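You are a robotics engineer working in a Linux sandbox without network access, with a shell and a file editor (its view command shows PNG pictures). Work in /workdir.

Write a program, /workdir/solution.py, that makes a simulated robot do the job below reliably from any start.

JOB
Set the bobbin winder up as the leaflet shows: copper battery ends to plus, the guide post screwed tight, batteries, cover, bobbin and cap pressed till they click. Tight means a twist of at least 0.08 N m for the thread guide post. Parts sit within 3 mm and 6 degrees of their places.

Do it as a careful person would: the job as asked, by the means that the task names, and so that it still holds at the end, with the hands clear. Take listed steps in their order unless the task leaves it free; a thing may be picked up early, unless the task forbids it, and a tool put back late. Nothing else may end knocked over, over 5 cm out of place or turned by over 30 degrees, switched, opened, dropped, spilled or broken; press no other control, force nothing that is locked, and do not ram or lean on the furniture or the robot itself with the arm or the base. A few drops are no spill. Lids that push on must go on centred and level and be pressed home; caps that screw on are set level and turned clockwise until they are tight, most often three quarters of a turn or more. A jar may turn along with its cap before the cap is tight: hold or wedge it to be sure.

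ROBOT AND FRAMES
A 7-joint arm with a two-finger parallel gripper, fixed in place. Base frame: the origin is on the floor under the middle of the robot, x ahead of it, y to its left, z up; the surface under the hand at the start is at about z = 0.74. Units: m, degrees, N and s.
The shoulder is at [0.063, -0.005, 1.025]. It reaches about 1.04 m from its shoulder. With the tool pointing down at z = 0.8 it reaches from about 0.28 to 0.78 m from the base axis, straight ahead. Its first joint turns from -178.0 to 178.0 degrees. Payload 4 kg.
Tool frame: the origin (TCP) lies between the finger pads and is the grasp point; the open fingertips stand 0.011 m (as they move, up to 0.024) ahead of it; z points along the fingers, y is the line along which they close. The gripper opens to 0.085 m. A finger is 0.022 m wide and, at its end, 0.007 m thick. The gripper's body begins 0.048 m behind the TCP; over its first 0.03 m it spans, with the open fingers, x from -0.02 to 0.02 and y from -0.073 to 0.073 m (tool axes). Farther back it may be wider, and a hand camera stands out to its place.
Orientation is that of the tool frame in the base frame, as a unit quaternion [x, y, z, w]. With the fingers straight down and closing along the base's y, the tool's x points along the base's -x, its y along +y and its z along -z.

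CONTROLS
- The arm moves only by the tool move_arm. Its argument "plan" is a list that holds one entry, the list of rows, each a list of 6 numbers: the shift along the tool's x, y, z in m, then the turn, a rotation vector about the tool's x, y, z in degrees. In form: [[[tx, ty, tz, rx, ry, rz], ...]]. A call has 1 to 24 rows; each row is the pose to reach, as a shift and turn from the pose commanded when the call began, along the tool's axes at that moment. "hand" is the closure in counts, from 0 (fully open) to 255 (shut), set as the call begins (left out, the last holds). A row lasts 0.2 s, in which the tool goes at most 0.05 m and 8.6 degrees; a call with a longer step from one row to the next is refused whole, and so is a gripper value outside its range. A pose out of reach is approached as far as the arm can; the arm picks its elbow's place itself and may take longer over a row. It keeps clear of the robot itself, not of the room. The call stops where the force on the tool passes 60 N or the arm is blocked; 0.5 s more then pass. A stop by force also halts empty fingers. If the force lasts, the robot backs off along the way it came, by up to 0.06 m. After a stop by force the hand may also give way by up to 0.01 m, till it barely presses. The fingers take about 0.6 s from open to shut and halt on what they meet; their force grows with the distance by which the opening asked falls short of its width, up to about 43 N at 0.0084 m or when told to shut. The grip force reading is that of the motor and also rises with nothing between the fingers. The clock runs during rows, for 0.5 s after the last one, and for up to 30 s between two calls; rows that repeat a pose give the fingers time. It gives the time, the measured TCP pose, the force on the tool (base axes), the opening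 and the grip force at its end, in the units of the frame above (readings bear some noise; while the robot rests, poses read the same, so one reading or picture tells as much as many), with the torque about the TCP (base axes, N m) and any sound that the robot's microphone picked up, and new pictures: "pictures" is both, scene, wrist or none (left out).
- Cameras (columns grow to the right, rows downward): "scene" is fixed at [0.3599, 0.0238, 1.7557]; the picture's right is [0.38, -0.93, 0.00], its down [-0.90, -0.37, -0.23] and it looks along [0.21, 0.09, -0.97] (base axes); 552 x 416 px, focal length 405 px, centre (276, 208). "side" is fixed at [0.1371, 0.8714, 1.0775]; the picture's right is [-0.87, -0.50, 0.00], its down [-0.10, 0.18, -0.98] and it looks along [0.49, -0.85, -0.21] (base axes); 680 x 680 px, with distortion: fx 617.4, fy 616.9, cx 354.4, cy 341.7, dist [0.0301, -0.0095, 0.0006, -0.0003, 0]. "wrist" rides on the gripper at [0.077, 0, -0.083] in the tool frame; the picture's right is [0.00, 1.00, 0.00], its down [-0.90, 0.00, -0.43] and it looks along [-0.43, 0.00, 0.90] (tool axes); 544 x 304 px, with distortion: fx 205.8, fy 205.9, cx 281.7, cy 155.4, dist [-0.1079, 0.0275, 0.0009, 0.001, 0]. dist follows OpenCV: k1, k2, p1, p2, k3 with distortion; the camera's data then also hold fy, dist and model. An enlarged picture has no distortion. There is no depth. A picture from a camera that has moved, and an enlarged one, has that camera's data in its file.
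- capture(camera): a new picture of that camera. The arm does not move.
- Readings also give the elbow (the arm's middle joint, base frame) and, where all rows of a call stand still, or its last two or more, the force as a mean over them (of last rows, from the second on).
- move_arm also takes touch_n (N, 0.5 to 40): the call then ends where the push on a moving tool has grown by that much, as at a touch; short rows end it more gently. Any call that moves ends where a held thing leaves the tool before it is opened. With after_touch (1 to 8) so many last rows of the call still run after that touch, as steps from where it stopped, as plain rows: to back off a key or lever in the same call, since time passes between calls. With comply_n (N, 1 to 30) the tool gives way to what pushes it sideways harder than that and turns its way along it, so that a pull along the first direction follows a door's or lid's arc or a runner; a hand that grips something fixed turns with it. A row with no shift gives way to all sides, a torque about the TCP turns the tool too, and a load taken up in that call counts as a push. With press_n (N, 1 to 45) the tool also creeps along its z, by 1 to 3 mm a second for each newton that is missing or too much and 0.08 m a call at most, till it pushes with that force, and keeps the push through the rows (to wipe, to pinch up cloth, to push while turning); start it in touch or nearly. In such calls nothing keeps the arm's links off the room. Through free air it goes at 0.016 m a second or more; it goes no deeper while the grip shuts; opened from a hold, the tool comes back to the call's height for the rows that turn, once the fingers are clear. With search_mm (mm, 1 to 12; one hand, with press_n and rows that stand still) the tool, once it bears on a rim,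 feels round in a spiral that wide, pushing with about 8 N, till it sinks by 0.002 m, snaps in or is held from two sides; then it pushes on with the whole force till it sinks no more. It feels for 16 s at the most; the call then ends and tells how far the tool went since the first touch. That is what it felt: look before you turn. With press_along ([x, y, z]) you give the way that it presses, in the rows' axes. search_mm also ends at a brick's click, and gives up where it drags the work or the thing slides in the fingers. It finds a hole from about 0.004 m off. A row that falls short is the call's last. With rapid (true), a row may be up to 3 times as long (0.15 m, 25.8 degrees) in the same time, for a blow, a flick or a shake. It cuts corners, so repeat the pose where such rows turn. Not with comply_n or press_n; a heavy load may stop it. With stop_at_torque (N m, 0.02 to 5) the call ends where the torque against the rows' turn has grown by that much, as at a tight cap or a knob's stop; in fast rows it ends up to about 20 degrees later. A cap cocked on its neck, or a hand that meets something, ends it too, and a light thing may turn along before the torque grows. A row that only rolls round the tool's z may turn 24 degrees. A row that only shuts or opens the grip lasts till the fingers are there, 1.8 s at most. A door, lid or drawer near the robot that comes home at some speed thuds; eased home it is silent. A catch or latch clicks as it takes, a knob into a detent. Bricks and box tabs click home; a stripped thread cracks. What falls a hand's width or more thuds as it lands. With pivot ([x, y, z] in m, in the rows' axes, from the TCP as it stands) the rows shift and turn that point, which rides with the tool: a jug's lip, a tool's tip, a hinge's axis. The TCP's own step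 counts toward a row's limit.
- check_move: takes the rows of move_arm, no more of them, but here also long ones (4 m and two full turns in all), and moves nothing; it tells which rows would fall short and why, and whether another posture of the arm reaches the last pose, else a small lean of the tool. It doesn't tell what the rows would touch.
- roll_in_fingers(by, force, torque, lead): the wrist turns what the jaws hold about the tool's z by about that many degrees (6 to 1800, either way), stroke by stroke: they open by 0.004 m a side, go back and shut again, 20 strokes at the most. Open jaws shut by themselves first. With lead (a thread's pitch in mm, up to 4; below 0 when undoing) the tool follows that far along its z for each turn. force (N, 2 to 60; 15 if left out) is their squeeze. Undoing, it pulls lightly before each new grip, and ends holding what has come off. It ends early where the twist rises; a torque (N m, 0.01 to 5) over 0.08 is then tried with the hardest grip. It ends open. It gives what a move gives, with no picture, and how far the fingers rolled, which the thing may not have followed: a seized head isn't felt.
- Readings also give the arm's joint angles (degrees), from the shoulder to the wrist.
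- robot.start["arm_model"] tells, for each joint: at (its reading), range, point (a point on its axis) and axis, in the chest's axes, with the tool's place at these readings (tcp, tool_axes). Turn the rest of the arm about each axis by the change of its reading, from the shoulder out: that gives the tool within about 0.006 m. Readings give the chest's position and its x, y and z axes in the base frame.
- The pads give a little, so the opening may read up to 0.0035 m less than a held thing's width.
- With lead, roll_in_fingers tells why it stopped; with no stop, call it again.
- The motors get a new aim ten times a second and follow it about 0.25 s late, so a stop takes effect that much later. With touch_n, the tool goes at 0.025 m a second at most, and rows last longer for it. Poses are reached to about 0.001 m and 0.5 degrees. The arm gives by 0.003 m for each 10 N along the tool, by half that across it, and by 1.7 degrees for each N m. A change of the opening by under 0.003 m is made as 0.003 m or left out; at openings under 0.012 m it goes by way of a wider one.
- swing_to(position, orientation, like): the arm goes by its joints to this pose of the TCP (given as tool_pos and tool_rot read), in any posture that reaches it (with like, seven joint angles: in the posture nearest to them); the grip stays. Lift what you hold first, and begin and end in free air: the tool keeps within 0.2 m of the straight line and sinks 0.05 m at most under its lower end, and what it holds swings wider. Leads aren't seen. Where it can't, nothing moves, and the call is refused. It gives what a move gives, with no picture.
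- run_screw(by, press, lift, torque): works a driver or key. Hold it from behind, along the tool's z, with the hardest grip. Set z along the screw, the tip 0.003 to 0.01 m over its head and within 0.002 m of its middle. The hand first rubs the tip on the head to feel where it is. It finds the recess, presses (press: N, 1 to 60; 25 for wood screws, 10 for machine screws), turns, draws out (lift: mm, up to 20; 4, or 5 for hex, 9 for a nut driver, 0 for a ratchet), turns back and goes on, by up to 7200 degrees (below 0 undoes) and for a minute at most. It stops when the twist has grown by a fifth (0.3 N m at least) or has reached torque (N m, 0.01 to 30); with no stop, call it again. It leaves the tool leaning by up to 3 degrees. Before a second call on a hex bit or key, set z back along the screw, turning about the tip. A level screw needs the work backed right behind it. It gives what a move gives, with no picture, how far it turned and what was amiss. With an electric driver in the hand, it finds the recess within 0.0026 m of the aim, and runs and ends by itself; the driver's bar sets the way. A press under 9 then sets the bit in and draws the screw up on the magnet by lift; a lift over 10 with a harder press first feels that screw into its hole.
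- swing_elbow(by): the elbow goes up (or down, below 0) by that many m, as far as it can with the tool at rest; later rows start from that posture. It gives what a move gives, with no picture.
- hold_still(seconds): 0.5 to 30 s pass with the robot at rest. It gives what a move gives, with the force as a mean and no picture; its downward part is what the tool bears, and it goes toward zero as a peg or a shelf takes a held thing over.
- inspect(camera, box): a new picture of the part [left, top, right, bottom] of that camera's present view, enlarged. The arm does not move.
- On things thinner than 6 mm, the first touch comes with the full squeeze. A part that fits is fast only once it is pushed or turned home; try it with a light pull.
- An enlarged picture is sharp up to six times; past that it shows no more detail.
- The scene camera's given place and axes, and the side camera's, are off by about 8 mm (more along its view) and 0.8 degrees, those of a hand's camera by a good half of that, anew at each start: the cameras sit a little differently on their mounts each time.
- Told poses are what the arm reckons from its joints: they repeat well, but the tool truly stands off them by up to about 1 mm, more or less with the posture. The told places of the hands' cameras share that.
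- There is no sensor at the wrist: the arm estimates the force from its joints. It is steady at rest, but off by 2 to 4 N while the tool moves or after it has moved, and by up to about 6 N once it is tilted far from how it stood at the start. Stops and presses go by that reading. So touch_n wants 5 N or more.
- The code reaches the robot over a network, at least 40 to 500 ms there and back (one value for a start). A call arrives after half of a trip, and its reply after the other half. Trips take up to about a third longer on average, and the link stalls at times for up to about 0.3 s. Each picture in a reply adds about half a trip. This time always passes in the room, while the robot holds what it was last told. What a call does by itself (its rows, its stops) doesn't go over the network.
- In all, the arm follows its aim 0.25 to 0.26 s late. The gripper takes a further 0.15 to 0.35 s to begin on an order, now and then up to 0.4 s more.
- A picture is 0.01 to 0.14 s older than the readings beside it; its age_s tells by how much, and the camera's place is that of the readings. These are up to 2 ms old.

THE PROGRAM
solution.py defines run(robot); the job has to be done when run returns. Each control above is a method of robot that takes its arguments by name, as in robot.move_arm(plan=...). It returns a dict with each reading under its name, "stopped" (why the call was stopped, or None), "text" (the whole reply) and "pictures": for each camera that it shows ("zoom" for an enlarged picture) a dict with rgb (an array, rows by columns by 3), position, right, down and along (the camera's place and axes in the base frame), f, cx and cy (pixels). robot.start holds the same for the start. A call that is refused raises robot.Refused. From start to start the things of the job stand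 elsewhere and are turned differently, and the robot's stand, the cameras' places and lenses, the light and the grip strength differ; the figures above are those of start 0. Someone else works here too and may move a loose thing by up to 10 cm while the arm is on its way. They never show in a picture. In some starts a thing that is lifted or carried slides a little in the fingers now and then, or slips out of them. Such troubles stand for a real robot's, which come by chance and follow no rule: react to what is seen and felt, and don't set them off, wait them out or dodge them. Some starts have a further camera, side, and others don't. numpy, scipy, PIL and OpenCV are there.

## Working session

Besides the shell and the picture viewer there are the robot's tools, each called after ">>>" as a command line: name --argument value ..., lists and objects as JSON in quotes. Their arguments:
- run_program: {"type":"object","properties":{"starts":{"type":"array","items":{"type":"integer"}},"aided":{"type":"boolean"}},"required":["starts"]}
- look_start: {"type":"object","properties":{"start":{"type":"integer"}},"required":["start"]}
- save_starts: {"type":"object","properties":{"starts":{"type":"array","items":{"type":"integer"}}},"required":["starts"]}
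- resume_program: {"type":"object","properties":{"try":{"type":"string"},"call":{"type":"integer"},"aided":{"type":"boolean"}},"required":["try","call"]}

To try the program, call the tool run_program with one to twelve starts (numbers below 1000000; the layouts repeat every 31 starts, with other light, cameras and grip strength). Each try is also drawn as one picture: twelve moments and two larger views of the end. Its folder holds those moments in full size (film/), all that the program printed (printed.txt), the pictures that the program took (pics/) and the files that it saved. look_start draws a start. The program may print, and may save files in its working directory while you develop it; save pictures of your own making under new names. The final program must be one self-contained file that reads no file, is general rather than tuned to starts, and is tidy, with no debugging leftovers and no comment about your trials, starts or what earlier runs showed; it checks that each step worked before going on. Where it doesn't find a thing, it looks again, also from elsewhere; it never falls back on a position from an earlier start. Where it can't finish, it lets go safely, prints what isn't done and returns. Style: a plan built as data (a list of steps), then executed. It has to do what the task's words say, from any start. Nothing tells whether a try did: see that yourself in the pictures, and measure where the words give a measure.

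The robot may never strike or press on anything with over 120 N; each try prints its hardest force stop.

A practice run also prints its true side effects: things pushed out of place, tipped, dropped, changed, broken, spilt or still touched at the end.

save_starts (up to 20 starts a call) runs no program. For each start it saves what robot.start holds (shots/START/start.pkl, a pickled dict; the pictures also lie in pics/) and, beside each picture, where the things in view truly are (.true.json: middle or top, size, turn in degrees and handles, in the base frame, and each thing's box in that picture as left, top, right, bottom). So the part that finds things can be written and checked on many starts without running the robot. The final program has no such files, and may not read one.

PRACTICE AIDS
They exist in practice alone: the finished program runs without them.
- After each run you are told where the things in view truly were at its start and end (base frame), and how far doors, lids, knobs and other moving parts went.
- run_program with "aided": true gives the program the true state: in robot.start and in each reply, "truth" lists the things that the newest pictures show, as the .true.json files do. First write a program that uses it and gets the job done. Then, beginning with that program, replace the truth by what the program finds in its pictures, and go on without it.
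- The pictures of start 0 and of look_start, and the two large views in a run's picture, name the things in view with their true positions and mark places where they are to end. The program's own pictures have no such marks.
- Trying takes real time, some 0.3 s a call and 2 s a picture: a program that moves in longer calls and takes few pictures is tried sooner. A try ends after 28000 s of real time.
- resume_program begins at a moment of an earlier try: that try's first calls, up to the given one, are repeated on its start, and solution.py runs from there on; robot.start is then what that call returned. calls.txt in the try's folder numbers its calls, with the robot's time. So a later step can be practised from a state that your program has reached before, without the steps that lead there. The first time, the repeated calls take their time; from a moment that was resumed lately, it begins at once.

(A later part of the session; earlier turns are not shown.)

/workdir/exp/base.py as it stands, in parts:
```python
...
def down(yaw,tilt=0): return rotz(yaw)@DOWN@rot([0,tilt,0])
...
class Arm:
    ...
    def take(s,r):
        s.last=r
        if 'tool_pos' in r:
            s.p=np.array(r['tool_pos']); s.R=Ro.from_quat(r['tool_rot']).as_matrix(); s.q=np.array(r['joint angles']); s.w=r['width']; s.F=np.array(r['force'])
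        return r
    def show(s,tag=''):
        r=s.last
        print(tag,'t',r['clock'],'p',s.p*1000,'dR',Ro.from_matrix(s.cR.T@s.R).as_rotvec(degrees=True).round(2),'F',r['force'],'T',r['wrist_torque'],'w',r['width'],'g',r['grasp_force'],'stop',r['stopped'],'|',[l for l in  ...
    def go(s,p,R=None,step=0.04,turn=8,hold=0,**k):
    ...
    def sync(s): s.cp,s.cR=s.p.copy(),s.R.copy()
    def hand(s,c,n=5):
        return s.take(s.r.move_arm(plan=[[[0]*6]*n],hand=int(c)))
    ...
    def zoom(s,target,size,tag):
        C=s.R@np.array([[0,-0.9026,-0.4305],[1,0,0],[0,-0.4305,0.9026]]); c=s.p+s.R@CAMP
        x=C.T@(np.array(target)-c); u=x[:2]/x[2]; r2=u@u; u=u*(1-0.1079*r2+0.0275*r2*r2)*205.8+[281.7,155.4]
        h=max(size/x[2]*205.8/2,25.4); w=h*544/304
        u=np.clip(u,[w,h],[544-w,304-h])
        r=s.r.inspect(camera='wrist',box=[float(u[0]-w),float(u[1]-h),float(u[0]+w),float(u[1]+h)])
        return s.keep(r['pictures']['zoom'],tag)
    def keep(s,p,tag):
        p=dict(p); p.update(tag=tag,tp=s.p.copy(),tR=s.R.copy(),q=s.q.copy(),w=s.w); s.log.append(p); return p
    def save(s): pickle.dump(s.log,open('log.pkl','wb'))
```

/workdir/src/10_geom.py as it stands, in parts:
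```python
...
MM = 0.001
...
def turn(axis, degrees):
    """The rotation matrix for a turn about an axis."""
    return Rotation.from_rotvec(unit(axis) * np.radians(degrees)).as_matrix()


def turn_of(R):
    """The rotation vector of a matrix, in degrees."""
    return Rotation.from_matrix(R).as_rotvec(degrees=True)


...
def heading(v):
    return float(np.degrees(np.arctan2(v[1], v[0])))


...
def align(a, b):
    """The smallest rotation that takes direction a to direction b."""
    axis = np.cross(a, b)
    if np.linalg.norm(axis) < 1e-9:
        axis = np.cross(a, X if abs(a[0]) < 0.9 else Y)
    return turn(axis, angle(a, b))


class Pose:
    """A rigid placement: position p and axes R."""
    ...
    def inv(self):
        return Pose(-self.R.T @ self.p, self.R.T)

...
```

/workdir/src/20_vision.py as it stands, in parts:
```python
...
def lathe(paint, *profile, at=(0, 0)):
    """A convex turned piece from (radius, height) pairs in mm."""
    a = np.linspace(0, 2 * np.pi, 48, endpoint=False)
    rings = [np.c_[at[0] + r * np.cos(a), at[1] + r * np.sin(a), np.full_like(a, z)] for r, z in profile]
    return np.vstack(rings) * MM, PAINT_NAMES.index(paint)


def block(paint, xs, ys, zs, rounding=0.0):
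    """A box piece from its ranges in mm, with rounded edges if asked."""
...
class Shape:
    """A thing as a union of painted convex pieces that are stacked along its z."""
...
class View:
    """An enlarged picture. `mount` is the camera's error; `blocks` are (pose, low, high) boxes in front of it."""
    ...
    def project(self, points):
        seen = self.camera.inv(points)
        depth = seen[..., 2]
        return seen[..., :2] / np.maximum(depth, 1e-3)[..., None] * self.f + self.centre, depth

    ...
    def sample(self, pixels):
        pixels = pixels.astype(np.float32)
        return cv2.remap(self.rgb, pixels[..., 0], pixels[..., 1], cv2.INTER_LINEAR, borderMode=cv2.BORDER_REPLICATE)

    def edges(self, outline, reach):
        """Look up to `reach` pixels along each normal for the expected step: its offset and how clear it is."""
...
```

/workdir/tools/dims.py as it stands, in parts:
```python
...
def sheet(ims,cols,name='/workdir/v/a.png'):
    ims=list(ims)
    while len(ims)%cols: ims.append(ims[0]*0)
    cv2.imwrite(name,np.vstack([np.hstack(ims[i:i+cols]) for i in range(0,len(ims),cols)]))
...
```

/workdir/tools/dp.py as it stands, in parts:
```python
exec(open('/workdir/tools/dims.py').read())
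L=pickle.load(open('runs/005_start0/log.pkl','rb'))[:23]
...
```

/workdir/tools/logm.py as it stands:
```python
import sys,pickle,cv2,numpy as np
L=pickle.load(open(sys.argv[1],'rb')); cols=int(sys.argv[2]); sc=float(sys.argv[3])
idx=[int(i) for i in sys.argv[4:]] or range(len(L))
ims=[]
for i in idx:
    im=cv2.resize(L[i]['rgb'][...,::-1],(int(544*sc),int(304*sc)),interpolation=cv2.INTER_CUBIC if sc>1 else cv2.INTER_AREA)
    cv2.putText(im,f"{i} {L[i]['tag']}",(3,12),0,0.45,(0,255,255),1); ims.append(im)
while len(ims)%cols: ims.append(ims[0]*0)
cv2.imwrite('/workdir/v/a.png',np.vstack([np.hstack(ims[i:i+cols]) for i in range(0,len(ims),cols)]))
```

View /workdir/v/a.png

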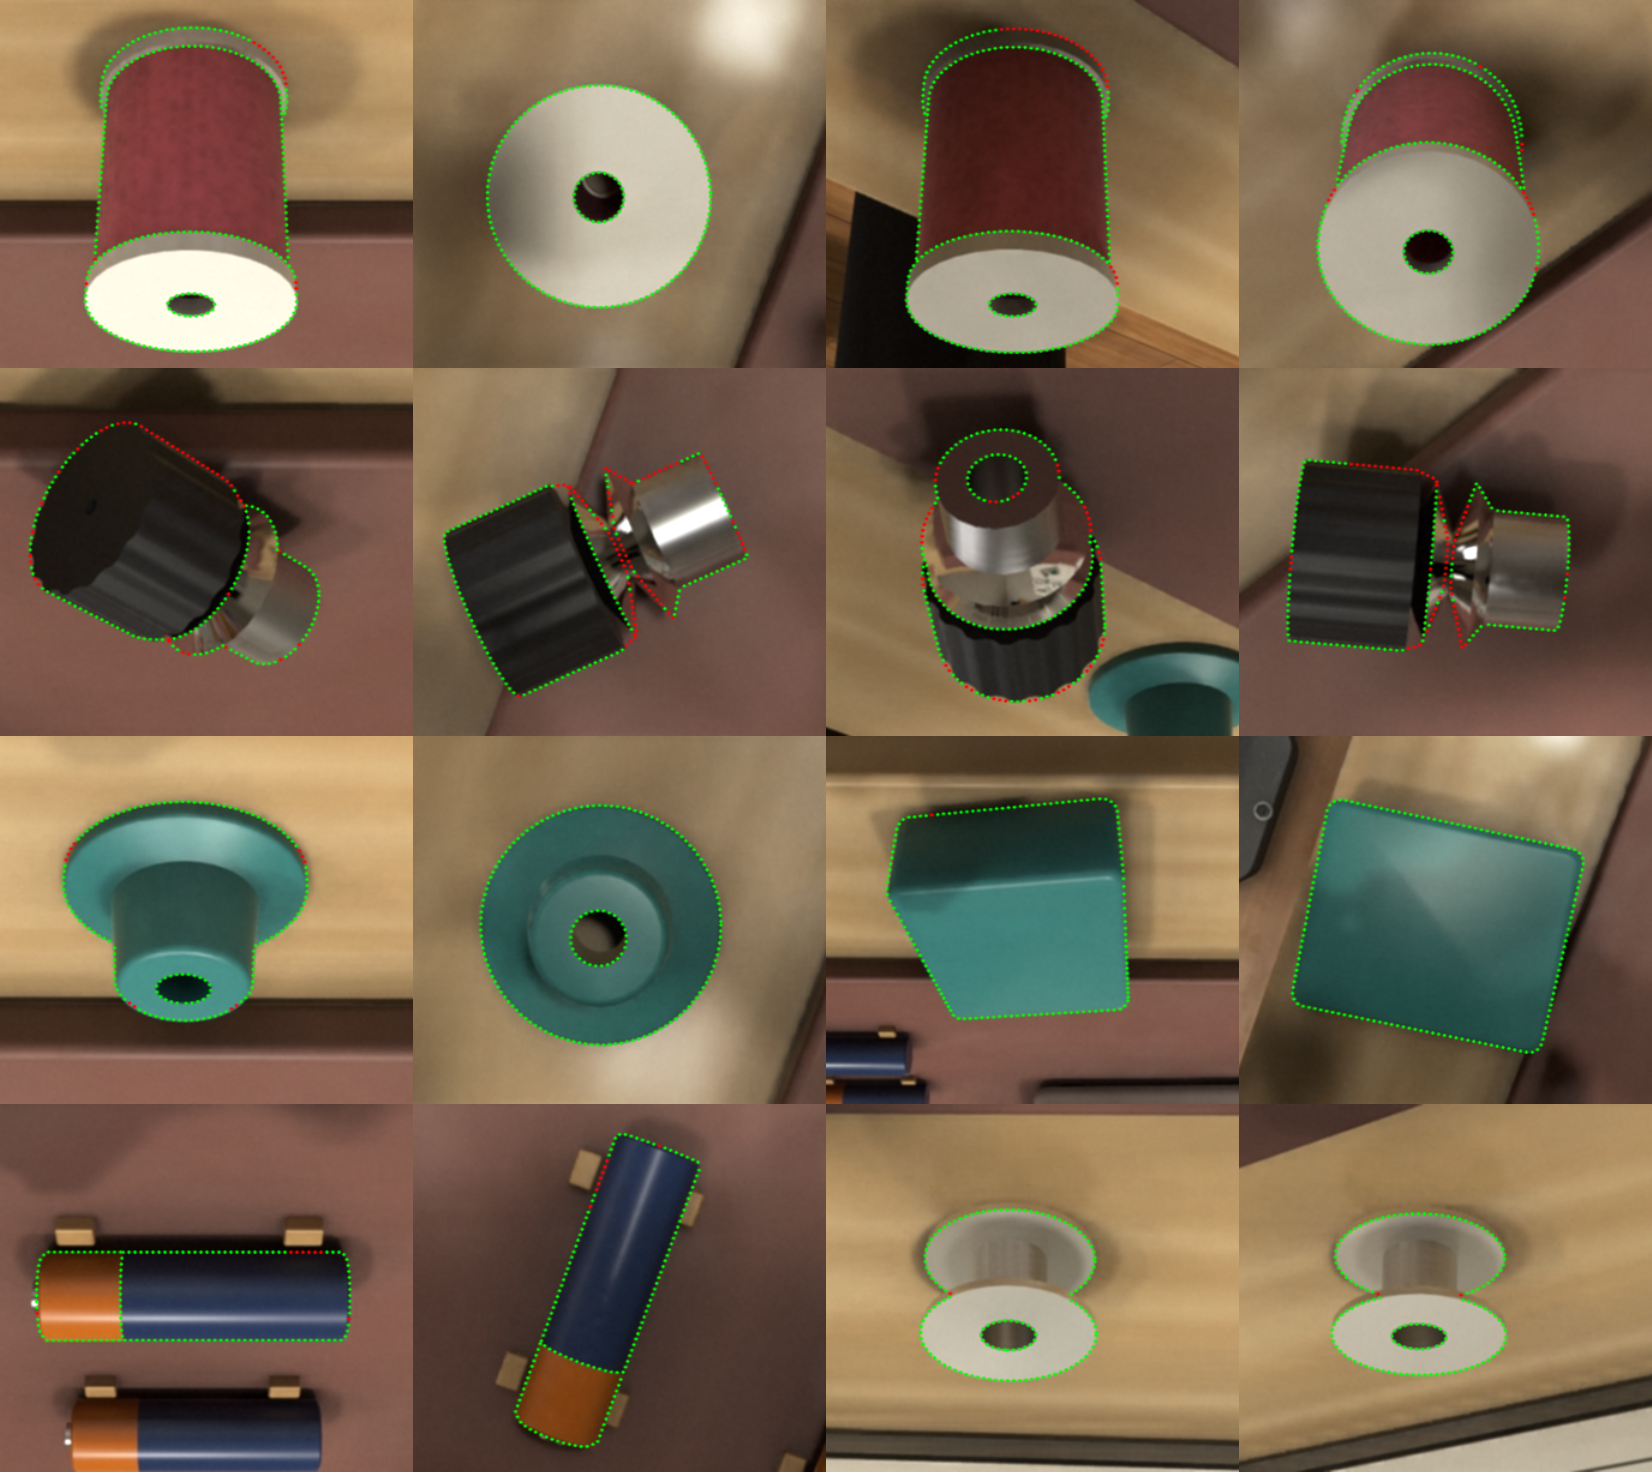

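```bash
cd /workdir
cat > src/25_fit.py <<'E'


def support(shape, pose, views):
    """The share of the shape's borders that the views bear out."""
    shares = []
    for view in views:
        scale = view.scale(pose.p) * MM
        outline = shape.outline(pose, view, 4)
        if len(outline) < 12:
            return 0.0
        slack = max(1.2, 0.3 * scale)
        offset, clear = view.edges(outline, 2 * slack)
        weight = np.where(outline.mix.any(1), 1, 0.4)
        shares.append(weight @ (clear * np.exp(-0.5 * (offset / slack) ** 2)) / weight.sum())
    return float(np.mean(shares))


def fit(shape, pose, views, reaches, give=(0.02, 0.02, 0.02, 30, 30, 30), frame=None, anchor=None, mount=False):
    """Move a shape till its borders lie on the edges in the views.

    `reaches` are the search widths of the rounds in mm. `give` is how far the pose may leave `anchor`
    (three shifts in m, three turns in degrees) along the axes `frame`. With `mount`, the error of the hand
    camera's mounting is found along with the pose and left in the views.
    """
    anchor = anchor or pose
    frame = np.eye(3) if frame is None else frame
    prior = np.zeros((12, 12))
    prior[:6, :6] = np.kron(np.eye(2), frame.T) / np.r_[give[:3], np.radians(give[3:])][:, None]
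    prior[6:, 6:] = np.diag([1 / 0.005] * 3 + [1 / 0.01] * 3) * (1 if mount else 1e6)
    for reach in reaches:
        matches = []
        for view in views:
            pixels = max(2.0, reach * MM * view.scale(pose.p))
            outline = shape.outline(pose, view, 5)
            if len(outline):
                offset, clear = view.edges(outline, pixels)
                matches.append((view, outline, outline.pixel + offset[:, None] * outline.normal, clear, pixels))
        for _ in range(4):
            own = views[0].mount
            state = np.r_[pose.p - anchor.p, np.radians(turn_of(pose.R @ anchor.R.T)), own.p, np.radians(turn_of(own.R))]
            state[6:] *= mount
            H, g = prior.T @ prior, prior.T @ prior @ state
            for view, outline, found, clear, pixels in matches:
                points, camera = pose(outline.local), view.camera
                pixel, depth = view.project(points)
                miss = np.sum((pixel - found) * outline.normal, axis=1)
                pull = np.c_[outline.normal * view.f, -np.sum((pixel - view.centre) * outline.normal, axis=1)]
                pull /= np.maximum(depth, 0.02)[:, None]
                world = pull @ camera.R.T
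                J = np.c_[world, np.cross(points - pose.p, world), -pull, -np.cross(camera.inv(points), pull)]
                soft = max(0.7, pixels / 4)
                weight = clear / (1 + (miss / soft) ** 2) / (4 * soft ** 2)
                H += J.T @ (J * weight[:, None])
                g += J.T @ (miss * weight)
            step = -np.linalg.solve(H, g)
            pose = Pose(pose.p + step[:3], Rotation.from_rotvec(step[3:6]).as_matrix() @ pose.R)
            if mount:
                own = own @ Pose(step[6:9], Rotation.from_rotvec(step[9:]).as_matrix())
                for view in views:
                    view.mount = own
    return pose
E
cat > src/30_models.py <<'E'


# ---------------------------------------------------------------- the winder and its parts (sizes in mm)

BAY, SPINDLE, STUD, PIN = (48, 2), (-12, -24), (-66, -26), (-52, 24)
SLOTS = (BAY[1] - 12.8, BAY[1] + 12.8)


def winder_shape():
    """The winder; its origin is the middle of its deck, and x points to the battery bay."""
    x = BAY[0]
    pieces = [block("white", (-95, 95), (-50, 50), (-30, 0), 5.8),
              lathe("teal", (7.9, 0), (7.9, 7.4), at=SPINDLE),
              lathe("chrome", (3, 7.4), (3, 17.7), (1.8, 19.7), at=SPINDLE),
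              lathe("chrome", (7.1, 0), (7.1, 2.9), at=STUD),
              lathe("chrome", (2.6, 2.9), (2.6, 10), (2, 11), at=STUD),
              lathe("chrome", (3, 0), (3, 52), (1.7, 54), at=PIN)]
    for side, y in zip((-1, 1), SLOTS):
        pieces += [block("black", (x + side * 26.5, x + side * 30), (BAY[1] - 23.8, BAY[1] + 23.8), (0, 15.6)),
                   block("black", (x - 14, x + 1.7), (y - 7, y + 7), (0.1, 0.1)),
                   block("copper", (x + 1.7, x + 14), (y - 7, y + 7), (0.1, 0.1)),
                   block("white", (x + 4.5, x + 11.5), (y - 1, y + 1), (0.2, 0.2)),
                   block("white", (x + 7, x + 9), (y - 3.5, y + 3.5), (0.2, 0.2)),
                   block("white", (x - 11.2, x - 4.8), (y - 1, y + 1), (0.2, 0.2))]
        for end in (-1, 1):
            span = (x + end * 15.1, x + end * 20.9)
            pieces.append(block("chrome", span, (y - 7.6, y + 7.6), (0, 3.7)))
            pieces += [block("black", span, (y + s * 7.6, y + s * 10.6), (0, 11.3)) for s in (-1, 1)]
    return Shape(*pieces)


WINDER = winder_shape()
BATTERY = Shape(lathe("blue", (6.6, -25), (7.2, -24.4), (7.2, 11)), lathe("copper", (7.2, 11), (7.2, 23.5), (6.4, 24.3)))
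COVER = Shape(block("teal", (-34, 34), (-27.6, 27.6), (-13.2, 12.5), 3.4))
POST = Shape(lathe("chrome", (7, -16), (7, -7)), lathe("chrome", (7, -7), (10, -4.8), (3, -2.8)),
             lathe("chrome", (3, -1.9), (10, 0.1)), lathe("black", (10, 0.1), (11, 2.6), (11, 16)))
BOBBIN = Shape(lathe("steel", (10.35, -4.9)), lathe("steel", (4.3, -4.9), (4.3, 5.8)), lathe("steel", (10.35, 5.85)),
               lathe("black", (3.2, 5.9)))
SPOOL = Shape(lathe("black", (3.6, -21.1)), lathe("white", (16, -21), (16, -18)), lathe("red", (15, -18), (15, 18)),
              lathe("white", (16, 18), (16, 21)), lathe("black", (3.6, 21.1)))
CAP = Shape(lathe("teal", (15, -8), (15, -6.2), (8.6, -3.9)), lathe("teal", (8.6, -3.9), (8.2, 7), (7.2, 8)),
            lathe("black", (3.2, 8.1)))
E
cat > exp/x.py <<'E'
MOUNT=Pose([0.002844,-0.000758,0.002678],Rotation.from_rotvec([-0.021,-0.16,-0.066],degrees=True).as_matrix())
WP=Pose([0.650492,0.099472,0.780025],turn(Z,92.551))
def tip(w):
    s=0.0371-(0.085-w)/2; return 0.011+np.sqrt(0.0568**2-s*s)-0.043
def cnt(w): return int(round(255*(1-w/0.0853)))
def look(a,pt,size,tag): return View(a.zoom(pt,size,tag),MOUNT)
def snap(a,pt,tag,half=40):
    p=a.r.start['pictures']['side'] if 'pictures' in a.r.start and 'side' in a.r.start['pictures'] else SIDE
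    d=np.array(pt)-SIDE['position']; u=np.array([d@SIDE['right'],d@SIDE['down']])/(d@SIDE['along'])*SIDE['f']+[SIDE['cx'],SIDE['cy']]
    z=a.r.inspect(camera='side',box=[float(u[0]-57),float(u[1]-57),float(u[0]+57),float(u[1]+57)])['pictures']['zoom']
    z=dict(z); z['rgb']=np.clip(z['rgb'][150:530].astype(float)*1.5,0,255).astype(np.uint8); a.keep(z,tag)
SIDE=dict(position=np.array([0.1371,0.8714,1.0775]),right=np.array([-0.866,-0.5001,0]),down=np.array([-0.1045,0.1811,-0.9779]),along=np.array([0.489,-0.8469,-0.2091]),f=617.4,cx=354.4,cy=341.7)
def exact(a,p,R):
    a.go(p,R,hold=1)
    a.go(a.cp+(p-a.p),R@a.R.T@a.cR,hold=1)
    print('   exact err',(a.p-p)*1000,turn_of(a.R@R.T))
def inhand(a,shape,guess,size,tag):
    T=Pose(a.p,a.R); v=look(a,(T@guess).p,size,tag)
    P=fit(shape,T@guess,[v],(3,2,1,0.5),give=(0.003,0.0005,0.001,2,5,2),frame=a.R)
    h=T.inv@P; print('inhand',tag,h.p*1000,'was',guess.p*1000,turn_of(h.R@guess.R.T),support(shape,P,[v])); return h
def press(a,n,rows=8,**k):
    r=a.take(a.r.move_arm(plan=[[[0]*6]*rows],press_n=n,**k)); a.show(f'press {n}'); return r
E
cat > exp/e3.py <<'E'
def run(robot):
    a=Arm(robot)
    for w in (0.0853,0.06,0.02):
        a.hand(cnt(w)); a.go([0.53,0.3,0.79],down(0),hold=1); a.go([0.56,0.28,0.765+tip(w)-0.011],hold=1)
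        a.go([0.56,0.28,0.745+tip(w)],step=0.002,touch_n=6); a.show(f'touch mat w={w} tip={tip(w)}'); a.go([0.56,0.28,0.79])
    for i,(bx,slot) in enumerate([(0.5625,SLOTS[1]),(0.6125,SLOTS[0])]):
        a.go([a.cp[0],a.cp[1],0.88]); a.hand(cnt(0.03))
        B=Pose([bx,-0.07,0.757],align(Z,-Y))
        a.go([bx,-0.07,0.88],down(-90)); a.go([bx,-0.07,0.82],hold=1)
        v=look(a,B.p,0.07,'bat'); B=fit(BATTERY,B,[v],(3,2,1,.5),give=(.01,.01,.0001,.1,.1,10)); print('bat',B.p,B.axis,support(BATTERY,B,[v]))
        R=down(heading(B.axis)); G=Pose(B.p+Z*(0.0245-0.004),R)
        exact(a,G.p,G.R); a.hand(255); a.show('grip'); h=Pose(a.p,a.R).inv@B
        a.go(a.cp+Z*0.1,hold=1); h=inhand(a,BATTERY,h,0.07,'held')
        T=WP@Pose(np.array([BAY[0],slot,10.9])*MM,align(Z,X))
        R=down(heading(T.axis)-180*0-360*1); 
        a.go([0.6,0.05,0.9],down(-90)); a.go([0.6,0.05,0.9],down(-180)); a.go(T.p-R@h.p+Z*0.1,R); a.show(f'over {a.q}')
        a.go(T.p-R@h.p+Z*0.03,R,hold=1)
        v=look(a,T.p,0.1,'over'); W=fit(WINDER,WP,[v],(2,1,.5),give=(.01,.01,.001,.05,.05,10)); print('W',(W.p-WP.p)*1000,turn_of(W.R@WP.R.T),support(WINDER,W,[v]))
        T=W@WP.inv@T
        exact(a,T.p-R@h.p+Z*0.012,R); snap(a,T.p,'before')
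        a.go(a.cp-Z*0.018,step=0.002,touch_n=6); a.show(f'touch; goal z {(T.p-R@h.p)[2]}')
        for n in (10,20,30,40):
            press(a,n)
        snap(a,T.p,'pressed'); a.zoom(T.p,0.1,'pressed')
        a.sync(); a.take(robot.move_arm(plan=[[[0,0,0,0,0,0]]*5],hand=cnt(0.019))); a.show('open')
        a.go(a.cp+Z*0.05,step=0.01,hold=1); a.show('up'); v=look(a,T.p,0.1,'after')
        P=fit(BATTERY,T,[v],(3,2,1,.5),give=(.01,.0001,.01,.1,.1,10),frame=W.R); print('seated',W.inv(P.p)*1000)
        a.go(a.cp+Z*0.05); a.go([0.6,0.05,0.9],down(-180)); a.go([0.6,0.05,0.9],down(-90))
    a.save()
E
mk(){ cat src/10_geom.py src/20_vision.py src/25_fit.py src/30_models.py exp/base.py exp/x.py $1 > solution.py; }; mk exp/e3.py
```

```text
(no output)
```

>>> run_program --starts '[0]' --aided true

```text
start 0: the program ran to its end; ended at 115 s after 77 calls; force stops 0; side effects: none; picture: runs/006_start0/film.png
truly, at the start (base frame, m): bobbin winder middle [0.651, 0.1, 0.791], turned 92.0 degrees; winding spool middle [0.483, 0.329, 0.761], turned -88.0 degrees; battery middle [0.563, -0.07, 0.756], turned -90.0 degrees; battery middle [0.613, -0.07, 0.756], turned -90.0 degrees; battery cover middle [0.479, 0.0, 0.752], turned 8.0 degrees; thread guide post middle [0.523, 0.21, 0.76], turned 43.0 degrees; empty bobbin middle [0.792, 0.28, 0.746], turned -134.0 degrees; spool cap middle [0.489, 0.146, 0.748], turned -125.0 degrees; bobbin winder board middle [0.637, 0.12, 0.746], turned -90.0 degrees
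truly, at the end (base frame, m): bobbin winder middle [0.648, 0.1, 0.791], turned 95.0 degrees; winding spool middle [0.483, 0.329, 0.761], turned -88.0 degrees; battery middle [0.629, 0.147, 0.79], turned 95.0 degrees; battery middle [0.654, 0.168, 0.798], turned 99.0 degrees; battery cover middle [0.479, 0.0, 0.752], turned 8.0 degrees; thread guide post middle [0.525, 0.209, 0.76], turned -56.0 degrees; empty bobbin middle [0.792, 0.28, 0.746], turned -134.0 degrees; spool cap middle [0.489, 0.146, 0.748], turned -125.0 degrees; bobbin winder board middle [0.637, 0.12, 0.746], turned -90.0 degrees; bobbin winder leaflet middle [0.929, 0.212, 0.873], turned -93.0 degrees
 -0.07] w 0.0144 g 42.9 stop None | ['mean force: [-8.41, 4.16, 26.77]', "joints allow a turn about the tool's z of: [320.0, -120.0]"]
inhand held [ 0.4132  0.3804 16.2227] was [-0.6028  0.2536 16.0999] [-0.0103  0.1758  0.4104] 0.07266861739113531
over [ 33.9  56.2  49.4  60.3 -39.6  79.3 -79. ] t 88.2 p [659.  148.8 880.8] dR [-0.5   0.48 -0.2 ] F [0.5, -0.7, -0.2] T [-0.07, 0.17, -0.1] w 0.0144 g 42.3 stop None | ["joints allow a turn about the tool's z of: [100.0, -290.0]"]
W [ 0.2215 -0.4638  0.2645] [-0.015   0.0102  0.1744] 0.5869678512151465
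   exact err [-1.9824  1.2    -9.6981] [-0.3384  0.6408 -0.2822]
touch; goal z 0.8073980591652675 t 93.8 p [658.5 148.6 804.4] dR [0. 0. 0.] F [-0.1, -1.0, 0.3] T [-0.02, -0.05, 0.16] w 0.0144 g 42.8 stop stopped in row 6: the force on the tool changed by as much as was asked; the commanded pose now lies on the row's line, as far along as the tool got | ["joints allow a turn about the tool's z of: [110.0, -300.0]", "stopped in row 6: the force on the tool changed by as much as was asked; the commanded pose now lies on the row's line, as far along as the tool got"]
press 10 t 96.0 p [658.5 148.5 804.2] dR [ 0.33 -0.32 -0.  ] F [-1.5, -2.2, 9.7] T [0.07, -0.06, 0.17] w 0.0144 g 42.8 stop None | ['mean force: [-1.18, -2.07, 8.82]', "joints allow a turn about the tool's z of: [110.0, -300.0]"]
press 20 t 98.2 p [658.5 148.7 803.5] dR [ 0.34 -0.8  -0.16] F [-4.7, -3.7, 19.9] T [0.29, 0.25, 0.31] w 0.0144 g 43.0 stop None | ['mean force: [-4.44, -3.44, 18.43]', "joints allow a turn about the tool's z of: [110.0, -300.0]"]
press 30 t 100.4 p [658.6 148.7 803.2] dR [ 0.42 -0.72 -0.16] F [-8.7, -4.1, 29.0] T [0.2, 0.26, 0.32] w 0.0144 g 43.1 stop None | ['mean force: [-8.44, -4.08, 28.64]', "joints allow a turn about the tool's z of: [110.0, -300.0]"]
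press 40 t 102.6 p [658.7 148.8 803.1] dR [ 0.58 -0.72 -0.16] F [-12.8, -4.8, 39.5] T [0.09, 0.37, 0.31] w 0.0144 g 42.8 stop None | ['mean force: [-12.56, -4.74, 38.82]', "joints allow a turn about the tool's z of: [110.0, -300.0]"]
open t 105.8 p [658.8 149.  803.7] dR [-0.25  0.24 -0.32] F [0.3, -0.2, 0.3] T [0.17, 0.14, -0.05] w 0.0188 g 0.0 stop None | ['mean force: [0.58, -0.45, 0.02]', "joints allow a turn about the tool's z of: [110.0, -300.0]"]
up t 107.8 p [658.  148.6 826. ] dR [-0.58  0.39  0.  ] F [0.5, -0.8, -0.7] T [0.0, 0.19, -0.25] w 0.0188 g 0.1 stop None | ["joints allow a turn about the tool's z of: [110.0, -300.0]"]
seated [ 49.3128 -10.7929  11.1484]
```

```bash
cd /workdir; R=$(ls -d runs/*|tail -1); echo $R; sed -e "s/\"joints allow[^\"]*\"//" $R/printed.txt | cut -c1-330; python3 tools/logm.py $R/log.pkl 4 0.8
```

```text
runs/006_start0
touch mat w=0.0853 tip=0.010879802937980035 t 6.9 p [559.9 279.6 759.7] dR [0. 0. 0.] F [-0.1, 0.7, 1.1] T [-0.37, 0.06, -0.03] w 0.0853 g 0.3 stop stopped in row 5: the force on the tool changed by as much as was asked; the commanded pose now lies on the row's line, as far along as the tool got | [, "stopped in row 5: the force
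touch mat w=0.06 tip=0.01919648425429231 t 13.3 p [560.3 280.7 767.7] dR [0. 0. 0.] F [-1.5, -1.2, 4.4] T [-0.1, 0.14, -0.05] w 0.0603 g 1.1 stop None | []
touch mat w=0.02 tip=0.02461342596946417 t 19.8 p [559.8 280.4 772.7] dR [0. 0. 0.] F [-1.8, -0.2, 4.9] T [-0.3, 0.12, -0.25] w 0.0204 g 0.3 stop None | []
bat [ 0.5625 -0.07    0.757 ] [ 0.003  -1.      0.0002] 0.9049724872644525
   exact err [ 0.9074 -0.5646  0.0054] [ 0.0809  0.0812 -0.3342]
grip t 32.8 p [563.3 -70.6 777.4] dR [ 0.16  0.16 -0.06] F [-1.2, -0.6, 0.3] T [0.09, 0.06, 0.01] w 0.0144 g 42.6 stop None | ['mean force: [-1.11, -0.61, 0.31]', ]
inhand held [-0.3454 -0.4285 21.0562] was [ 0.5357 -0.7786 20.4073] [ 0.6072 -1.4281 -0.0135] 0.7712472268212194
over [ 36.9  51.2  51.1  65.7 -38.   79.2 -77.9] t 41.8 p [633.9 147.2 911.7] dR [-0.09  0.24 -0.2 ] F [-0.5, -0.5, -0.2] T [-0.06, -0.01, -0.06] w 0.0144 g 42.4 stop None | []
W [0.0984 0.177  0.261 ] [-0.0123 -0.0035 -0.0114] 0.6360309314036905
   exact err [ 0.5353  0.2157 -0.4309] [ 0.2448 -0.0756 -0.1201]
touch; goal z 0.8122309033216243 t 47.5 p [633.9 146.8 817. ] dR [0. 0. 0.] F [0.3, 0.8, 0.0] T [-0.19, 0.11, 0.18] w 0.0144 g 42.7 stop stopped in row 7: the force on the tool changed by as much as was asked; the commanded pose now lies on the row's line, as far along as the tool got | [, "stopped in row 7: the force on the too
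press 10 t 49.7 p [633.7 146.7 812.9] dR [ 0.08  0.24 -0.  ] F [-2.7, -0.3, 11.0] T [-0.21, 0.39, 0.17] w 0.0144 g 42.8 stop None | ['mean force: [-1.74, -0.13, 7.33]', , 'heard: snap']
press 20 t 51.9 p [633.7 146.7 812.7] dR [ 0.24  0.09 -0.  ] F [-4.1, -0.4, 20.1] T [-0.21, 0.43, 0.16] w 0.0144 g 43.0 stop None | ['mean force: [-4.29, -0.39, 18.58]', ]
press 30 t 54.1 p [633.9 146.7 812.6] dR [ 0.33 -0.16 -0.08] F [-7.5, -1.4, 29.5] T [-0.12, 0.51, 0.19] w 0.0144 g 42.8 stop None | ['mean force: [-7.24, -1.19, 28.45]', ]
press 40 t 56.4 p [634.5 146.8 803.5] dR [ 0.33 -0.16 -0.08] F [-13.1, -2.2, 40.0] T [-0.33, 0.27, -0.05] w 0.014 g 42.7 stop None | ['mean force: [-11.05, -1.91, 34.85]', ]
open t 59.4 p [634.4 146.9 803.5] dR [-0.16 -0.    0.  ] F [0.0, -0.3, 0.0] T [-0.25, -0.01, -0.14] w 0.0188 g 0.1 stop None | ['mean force: [-0.04, -0.15, 0.02]', ]
up t 61.4 p [634.1 146.6 827.8] dR [-0.41  0.07  0.  ] F [-1.3, 0.5, -1.3] T [-0.25, -0.08, -0.13] w 0.0188 g 0.0 stop None | []
seated [49.2638 14.7713  8.5365]
bat [ 0.6112 -0.0729  0.757 ] [-0.0052 -1.      0.    ] 0.17240976799717078
   exact err [-0.673   1.4815 -5.0997] [ 0.0812  0.0808 -0.1055]
grip t 79.2 p [610.9 -72.3 773.1] dR [0.24 0.08 0.13] F [-7.7, 3.8, 26.1] T [-0.03, 0.33, -0.07] w 0.0144 g 42.9 stop None | ['mean force: [-8.41, 4.16, 26.77]', ]
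inhand held [ 0.4132  0.3804 16.2227] was [-0.6028  0.2536 16.0999] [-0.0103  0.1758  0.4104] 0.07266861739113531
over [ 33.9  56.2  49.4  60.3 -39.6  79.3 -79. ] t 88.2 p [659.  148.8 880.8] dR [-0.5   0.48 -0.2 ] F [0.5, -0.7, -0.2] T [-0.07, 0.17, -0.1] w 0.0144 g 42.3 stop None | []
W [ 0.2215 -0.4638  0.2645] [-0.015   0.0102  0.1744] 0.5869678512151465
   exact err [-1.9824  1.2    -9.6981] [-0.3384  0.6408 -0.2822]
touch; goal z 0.8073980591652675 t 93.8 p [658.5 148.6 804.4] dR [0. 0. 0.] F [-0.1, -1.0, 0.3] T [-0.02, -0.05, 0.16] w 0.0144 g 42.8 stop stopped in row 6: the force on the tool changed by as much as was asked; the commanded pose now lies on the row's line, as far along as the tool got | [, "stopped in row 6: the force on the 
press 10 t 96.0 p [658.5 148.5 804.2] dR [ 0.33 -0.32 -0.  ] F [-1.5, -2.2, 9.7] T [0.07, -0.06, 0.17] w 0.0144 g 42.8 stop None | ['mean force: [-1.18, -2.07, 8.82]', ]
press 20 t 98.2 p [658.5 148.7 803.5] dR [ 0.34 -0.8  -0.16] F [-4.7, -3.7, 19.9] T [0.29, 0.25, 0.31] w 0.0144 g 43.0 stop None | ['mean force: [-4.44, -3.44, 18.43]', ]
press 30 t 100.4 p [658.6 148.7 803.2] dR [ 0.42 -0.72 -0.16] F [-8.7, -4.1, 29.0] T [0.2, 0.26, 0.32] w 0.0144 g 43.1 stop None | ['mean force: [-8.44, -4.08, 28.64]', ]
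press 40 t 102.6 p [658.7 148.8 803.1] dR [ 0.58 -0.72 -0.16] F [-12.8, -4.8, 39.5] T [0.09, 0.37, 0.31] w 0.0144 g 42.8 stop None | ['mean force: [-12.56, -4.74, 38.82]', ]
open t 105.8 p [658.8 149.  803.7] dR [-0.25  0.24 -0.32] F [0.3, -0.2, 0.3] T [0.17, 0.14, -0.05] w 0.0188 g 0.0 stop None | ['mean force: [0.58, -0.45, 0.02]', ]
up t 107.8 p [658.  148.6 826. ] dR [-0.58  0.39  0.  ] F [0.5, -0.8, -0.7] T [0.0, 0.19, -0.25] w 0.0188 g 0.1 stop None | []
seated [ 49.3128 -10.7929  11.1484]
```

View /workdir/v/a.png

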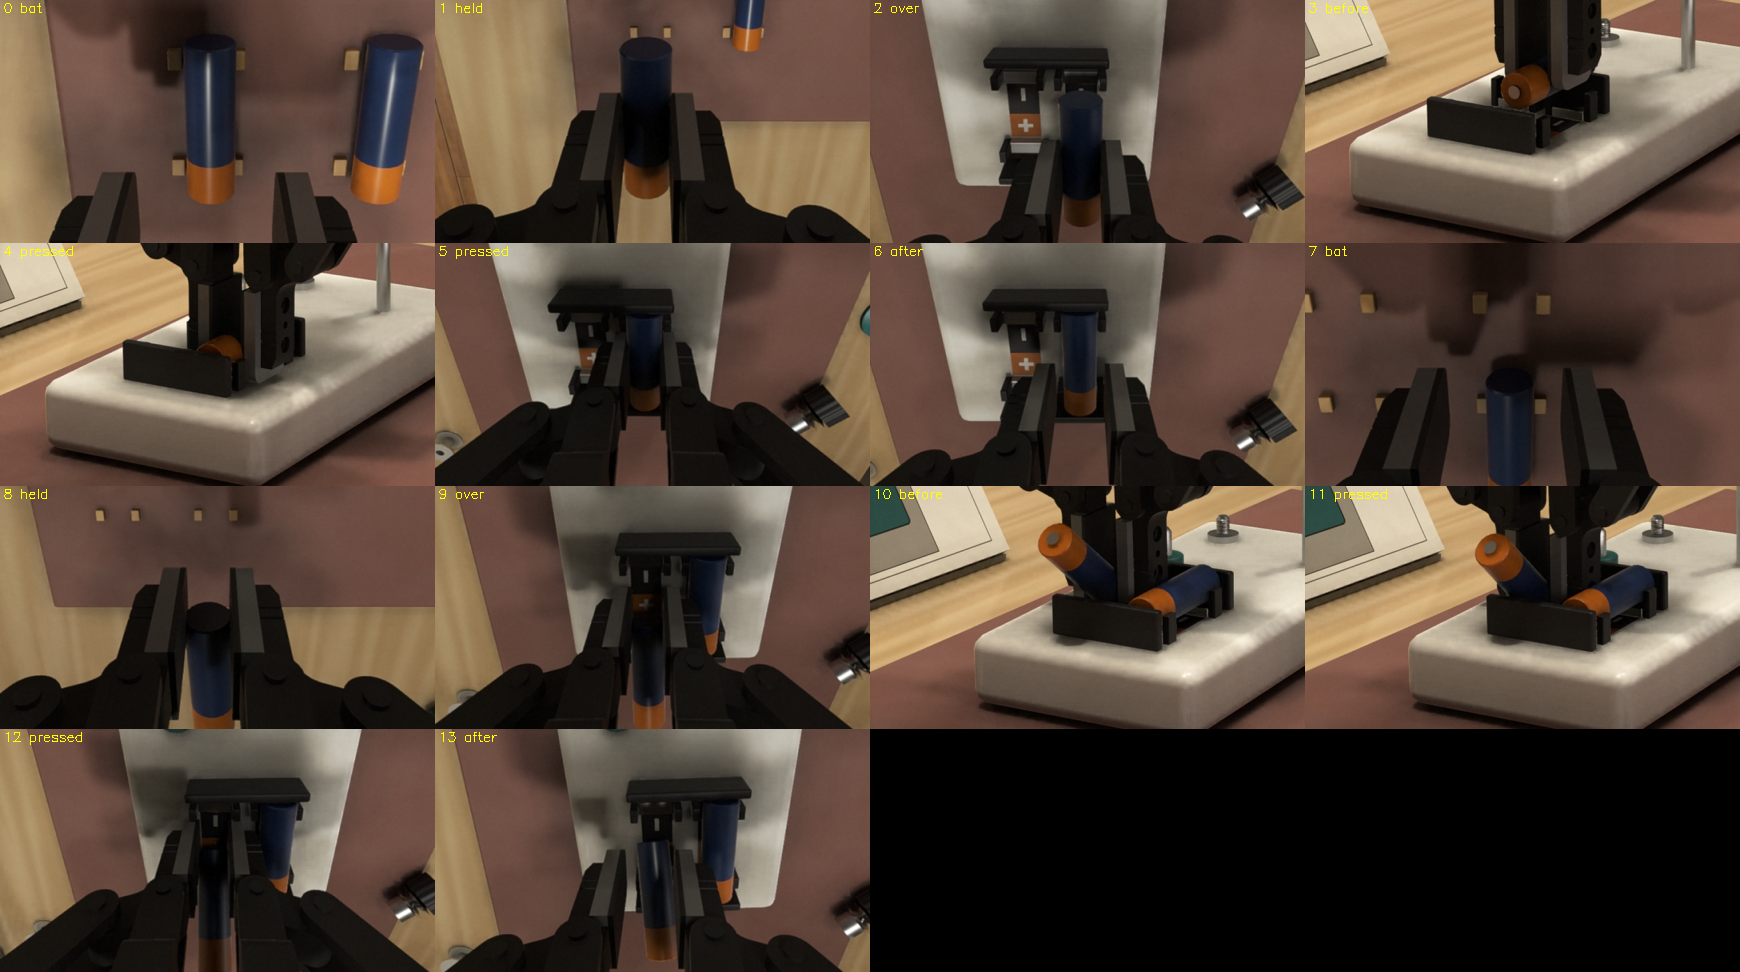

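```bash
cd /workdir; cat > exp/e4.py <<'E'
def run(robot):
    a=Arm(robot)
    c=np.array([0.45,0.33,0.9])
    h=heading(c-SIDE['position'])
    out=[]
    for yaw,w in ((h+90-360*0,0.0853),(h,0.0853),(h,0.02),(h,0.055)):
        a.hand(cnt(w)); a.go(c,down(yaw if yaw<20 else 20),hold=2); a.show(str(yaw))
        m=c+Z*0.12
        d=m-SIDE['position']; u=np.array([d@SIDE['right'],d@SIDE['down']])/(d@SIDE['along'])*SIDE['f']+[SIDE['cx'],SIDE['cy']]
        z=robot.inspect(camera='side',box=[float(u[0]-190),float(u[1]-190),float(u[0]+190),float(u[1]+190)])['pictures']['zoom']
        a.keep(z,'g')
    a.save()
E
cat > mk.sh <<'E'
cat src/10_geom.py src/20_vision.py src/25_fit.py src/30_models.py exp/base.py exp/x.py $1 > solution.py
E
sh mk.sh exp/e4.py
```

```text
(no output)
```

>>> run_program --starts '[0]' --aided true

```text
start 0: the program ran to its end; ended at 15 s after 12 calls; force stops 0; side effects: none; picture: runs/007_start0/film.png
truly, at the start (base frame, m): bobbin winder middle [0.651, 0.1, 0.791], turned 92.0 degrees; winding spool middle [0.483, 0.329, 0.761], turned -88.0 degrees; battery middle [0.563, -0.07, 0.756], turned -90.0 degrees; battery middle [0.613, -0.07, 0.756], turned -90.0 degrees; battery cover middle [0.479, 0.0, 0.752], turned 8.0 degrees; thread guide post middle [0.523, 0.21, 0.76], turned 43.0 degrees; empty bobbin middle [0.792, 0.28, 0.746], turned -134.0 degrees; spool cap middle [0.489, 0.146, 0.748], turned -125.0 degrees; bobbin winder board middle [0.637, 0.12, 0.746], turned -90.0 degrees
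truly, at the end (base frame, m): bobbin winder middle [0.651, 0.1, 0.791], turned 92.0 degrees; winding spool middle [0.483, 0.329, 0.761], turned -88.0 degrees; battery middle [0.563, -0.07, 0.756], turned -90.0 degrees; battery middle [0.613, -0.07, 0.756], turned -90.0 degrees; battery cover middle [0.479, 0.0, 0.752], turned 8.0 degrees; thread guide post middle [0.523, 0.21, 0.76], turned 43.0 degrees; empty bobbin middle [0.792, 0.28, 0.746], turned -134.0 degrees; spool cap middle [0.489, 0.146, 0.748], turned -125.0 degrees; bobbin winder board middle [0.637, 0.12, 0.746], turned -90.0 degrees
30.025595866386304 t 3.2 p [449.6 329.9 900.1] dR [ 0.23  0.04 -0.04] F [-0.3, 0.4, -0.4] T [-0.33, -0.01, 0.02] w 0.0853 g 0.1 stop None | ['mean force: [0.24, 0.49, -1.2]', "joints allow a turn about the tool's z of: [360.0, -60.0]"]
-59.974404133613696 t 8.0 p [449.9 329.9 900.3] dR [ 0.1  -0.06  0.03] F [0.3, 0.0, -0.4] T [-0.11, 0.01, -0.05] w 0.0853 g 0.1 stop None | ['mean force: [0.35, -0.07, -0.32]', "joints allow a turn about the tool's z of: [300.0, -140.0]"]
-59.974404133613696 t 11.6 p [449.9 329.9 900.3] dR [ 0.16  0.04 -0.07] F [0.3, 0.2, -0.5] T [-0.14, 0.01, -0.05] w 0.02 g 0.0 stop None | ['mean force: [0.27, 0.0, -0.48]', "joints allow a turn about the tool's z of: [300.0, -140.0]"]
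-59.974404133613696 t 15.0 p [450.  329.9 900.3] dR [ 0.16  0.04 -0.07] F [0.2, 0.0, -0.4] T [-0.11, 0.0, -0.06] w 0.0552 g 0.1 stop None | ['mean force: [0.25, -0.03, -0.48]', "joints allow a turn about the tool's z of: [300.0, -140.0]"]
```

```bash
cd /workdir; R=$(ls -d runs/*|tail -1); python3 - $R <<'E'
import sys
exec(open('/workdir/tools/dims.py').read())
L=pickle.load(open(sys.argv[1]+'/log.pkl','rb')); ims=[]
for p,ax in zip(L[:3],(0,1,1)):
    v=View(p); T=Pose(p['tp'],p['tR'])
    A,B=np.meshgrid(np.arange(-130,130,0.45),np.arange(-300,40,0.45))
    P=np.zeros(A.shape+(3,)); P[...,ax]=A*MM; P[...,2]=B*MM
    im=np.clip((v.sample(v.project(T(P))[0])[...,::-1]/255)**0.5*300,0,255).astype(np.uint8).copy()
    for x in range(-120,130,20): cv2.line(im,(int((x+130)/.45),0),(int((x+130)/.45),800),(255,255,0) if x else (0,0,255),1); cv2.putText(im,str(x),(int((x+130)/.45)+1,12),0,0.4,(0,255,255),1)
    for y in range(-280,40,20): cv2.line(im,(0,int((y+300)/.45)),(600,int((y+300)/.45)),(255,255,0),1); cv2.putText(im,str(y),(1,int((y+300)/.45)-2),0,0.4,(0,255,255),1)
    ims.append(im)
sheet(ims,3)
E
```

```text
(no output)
```

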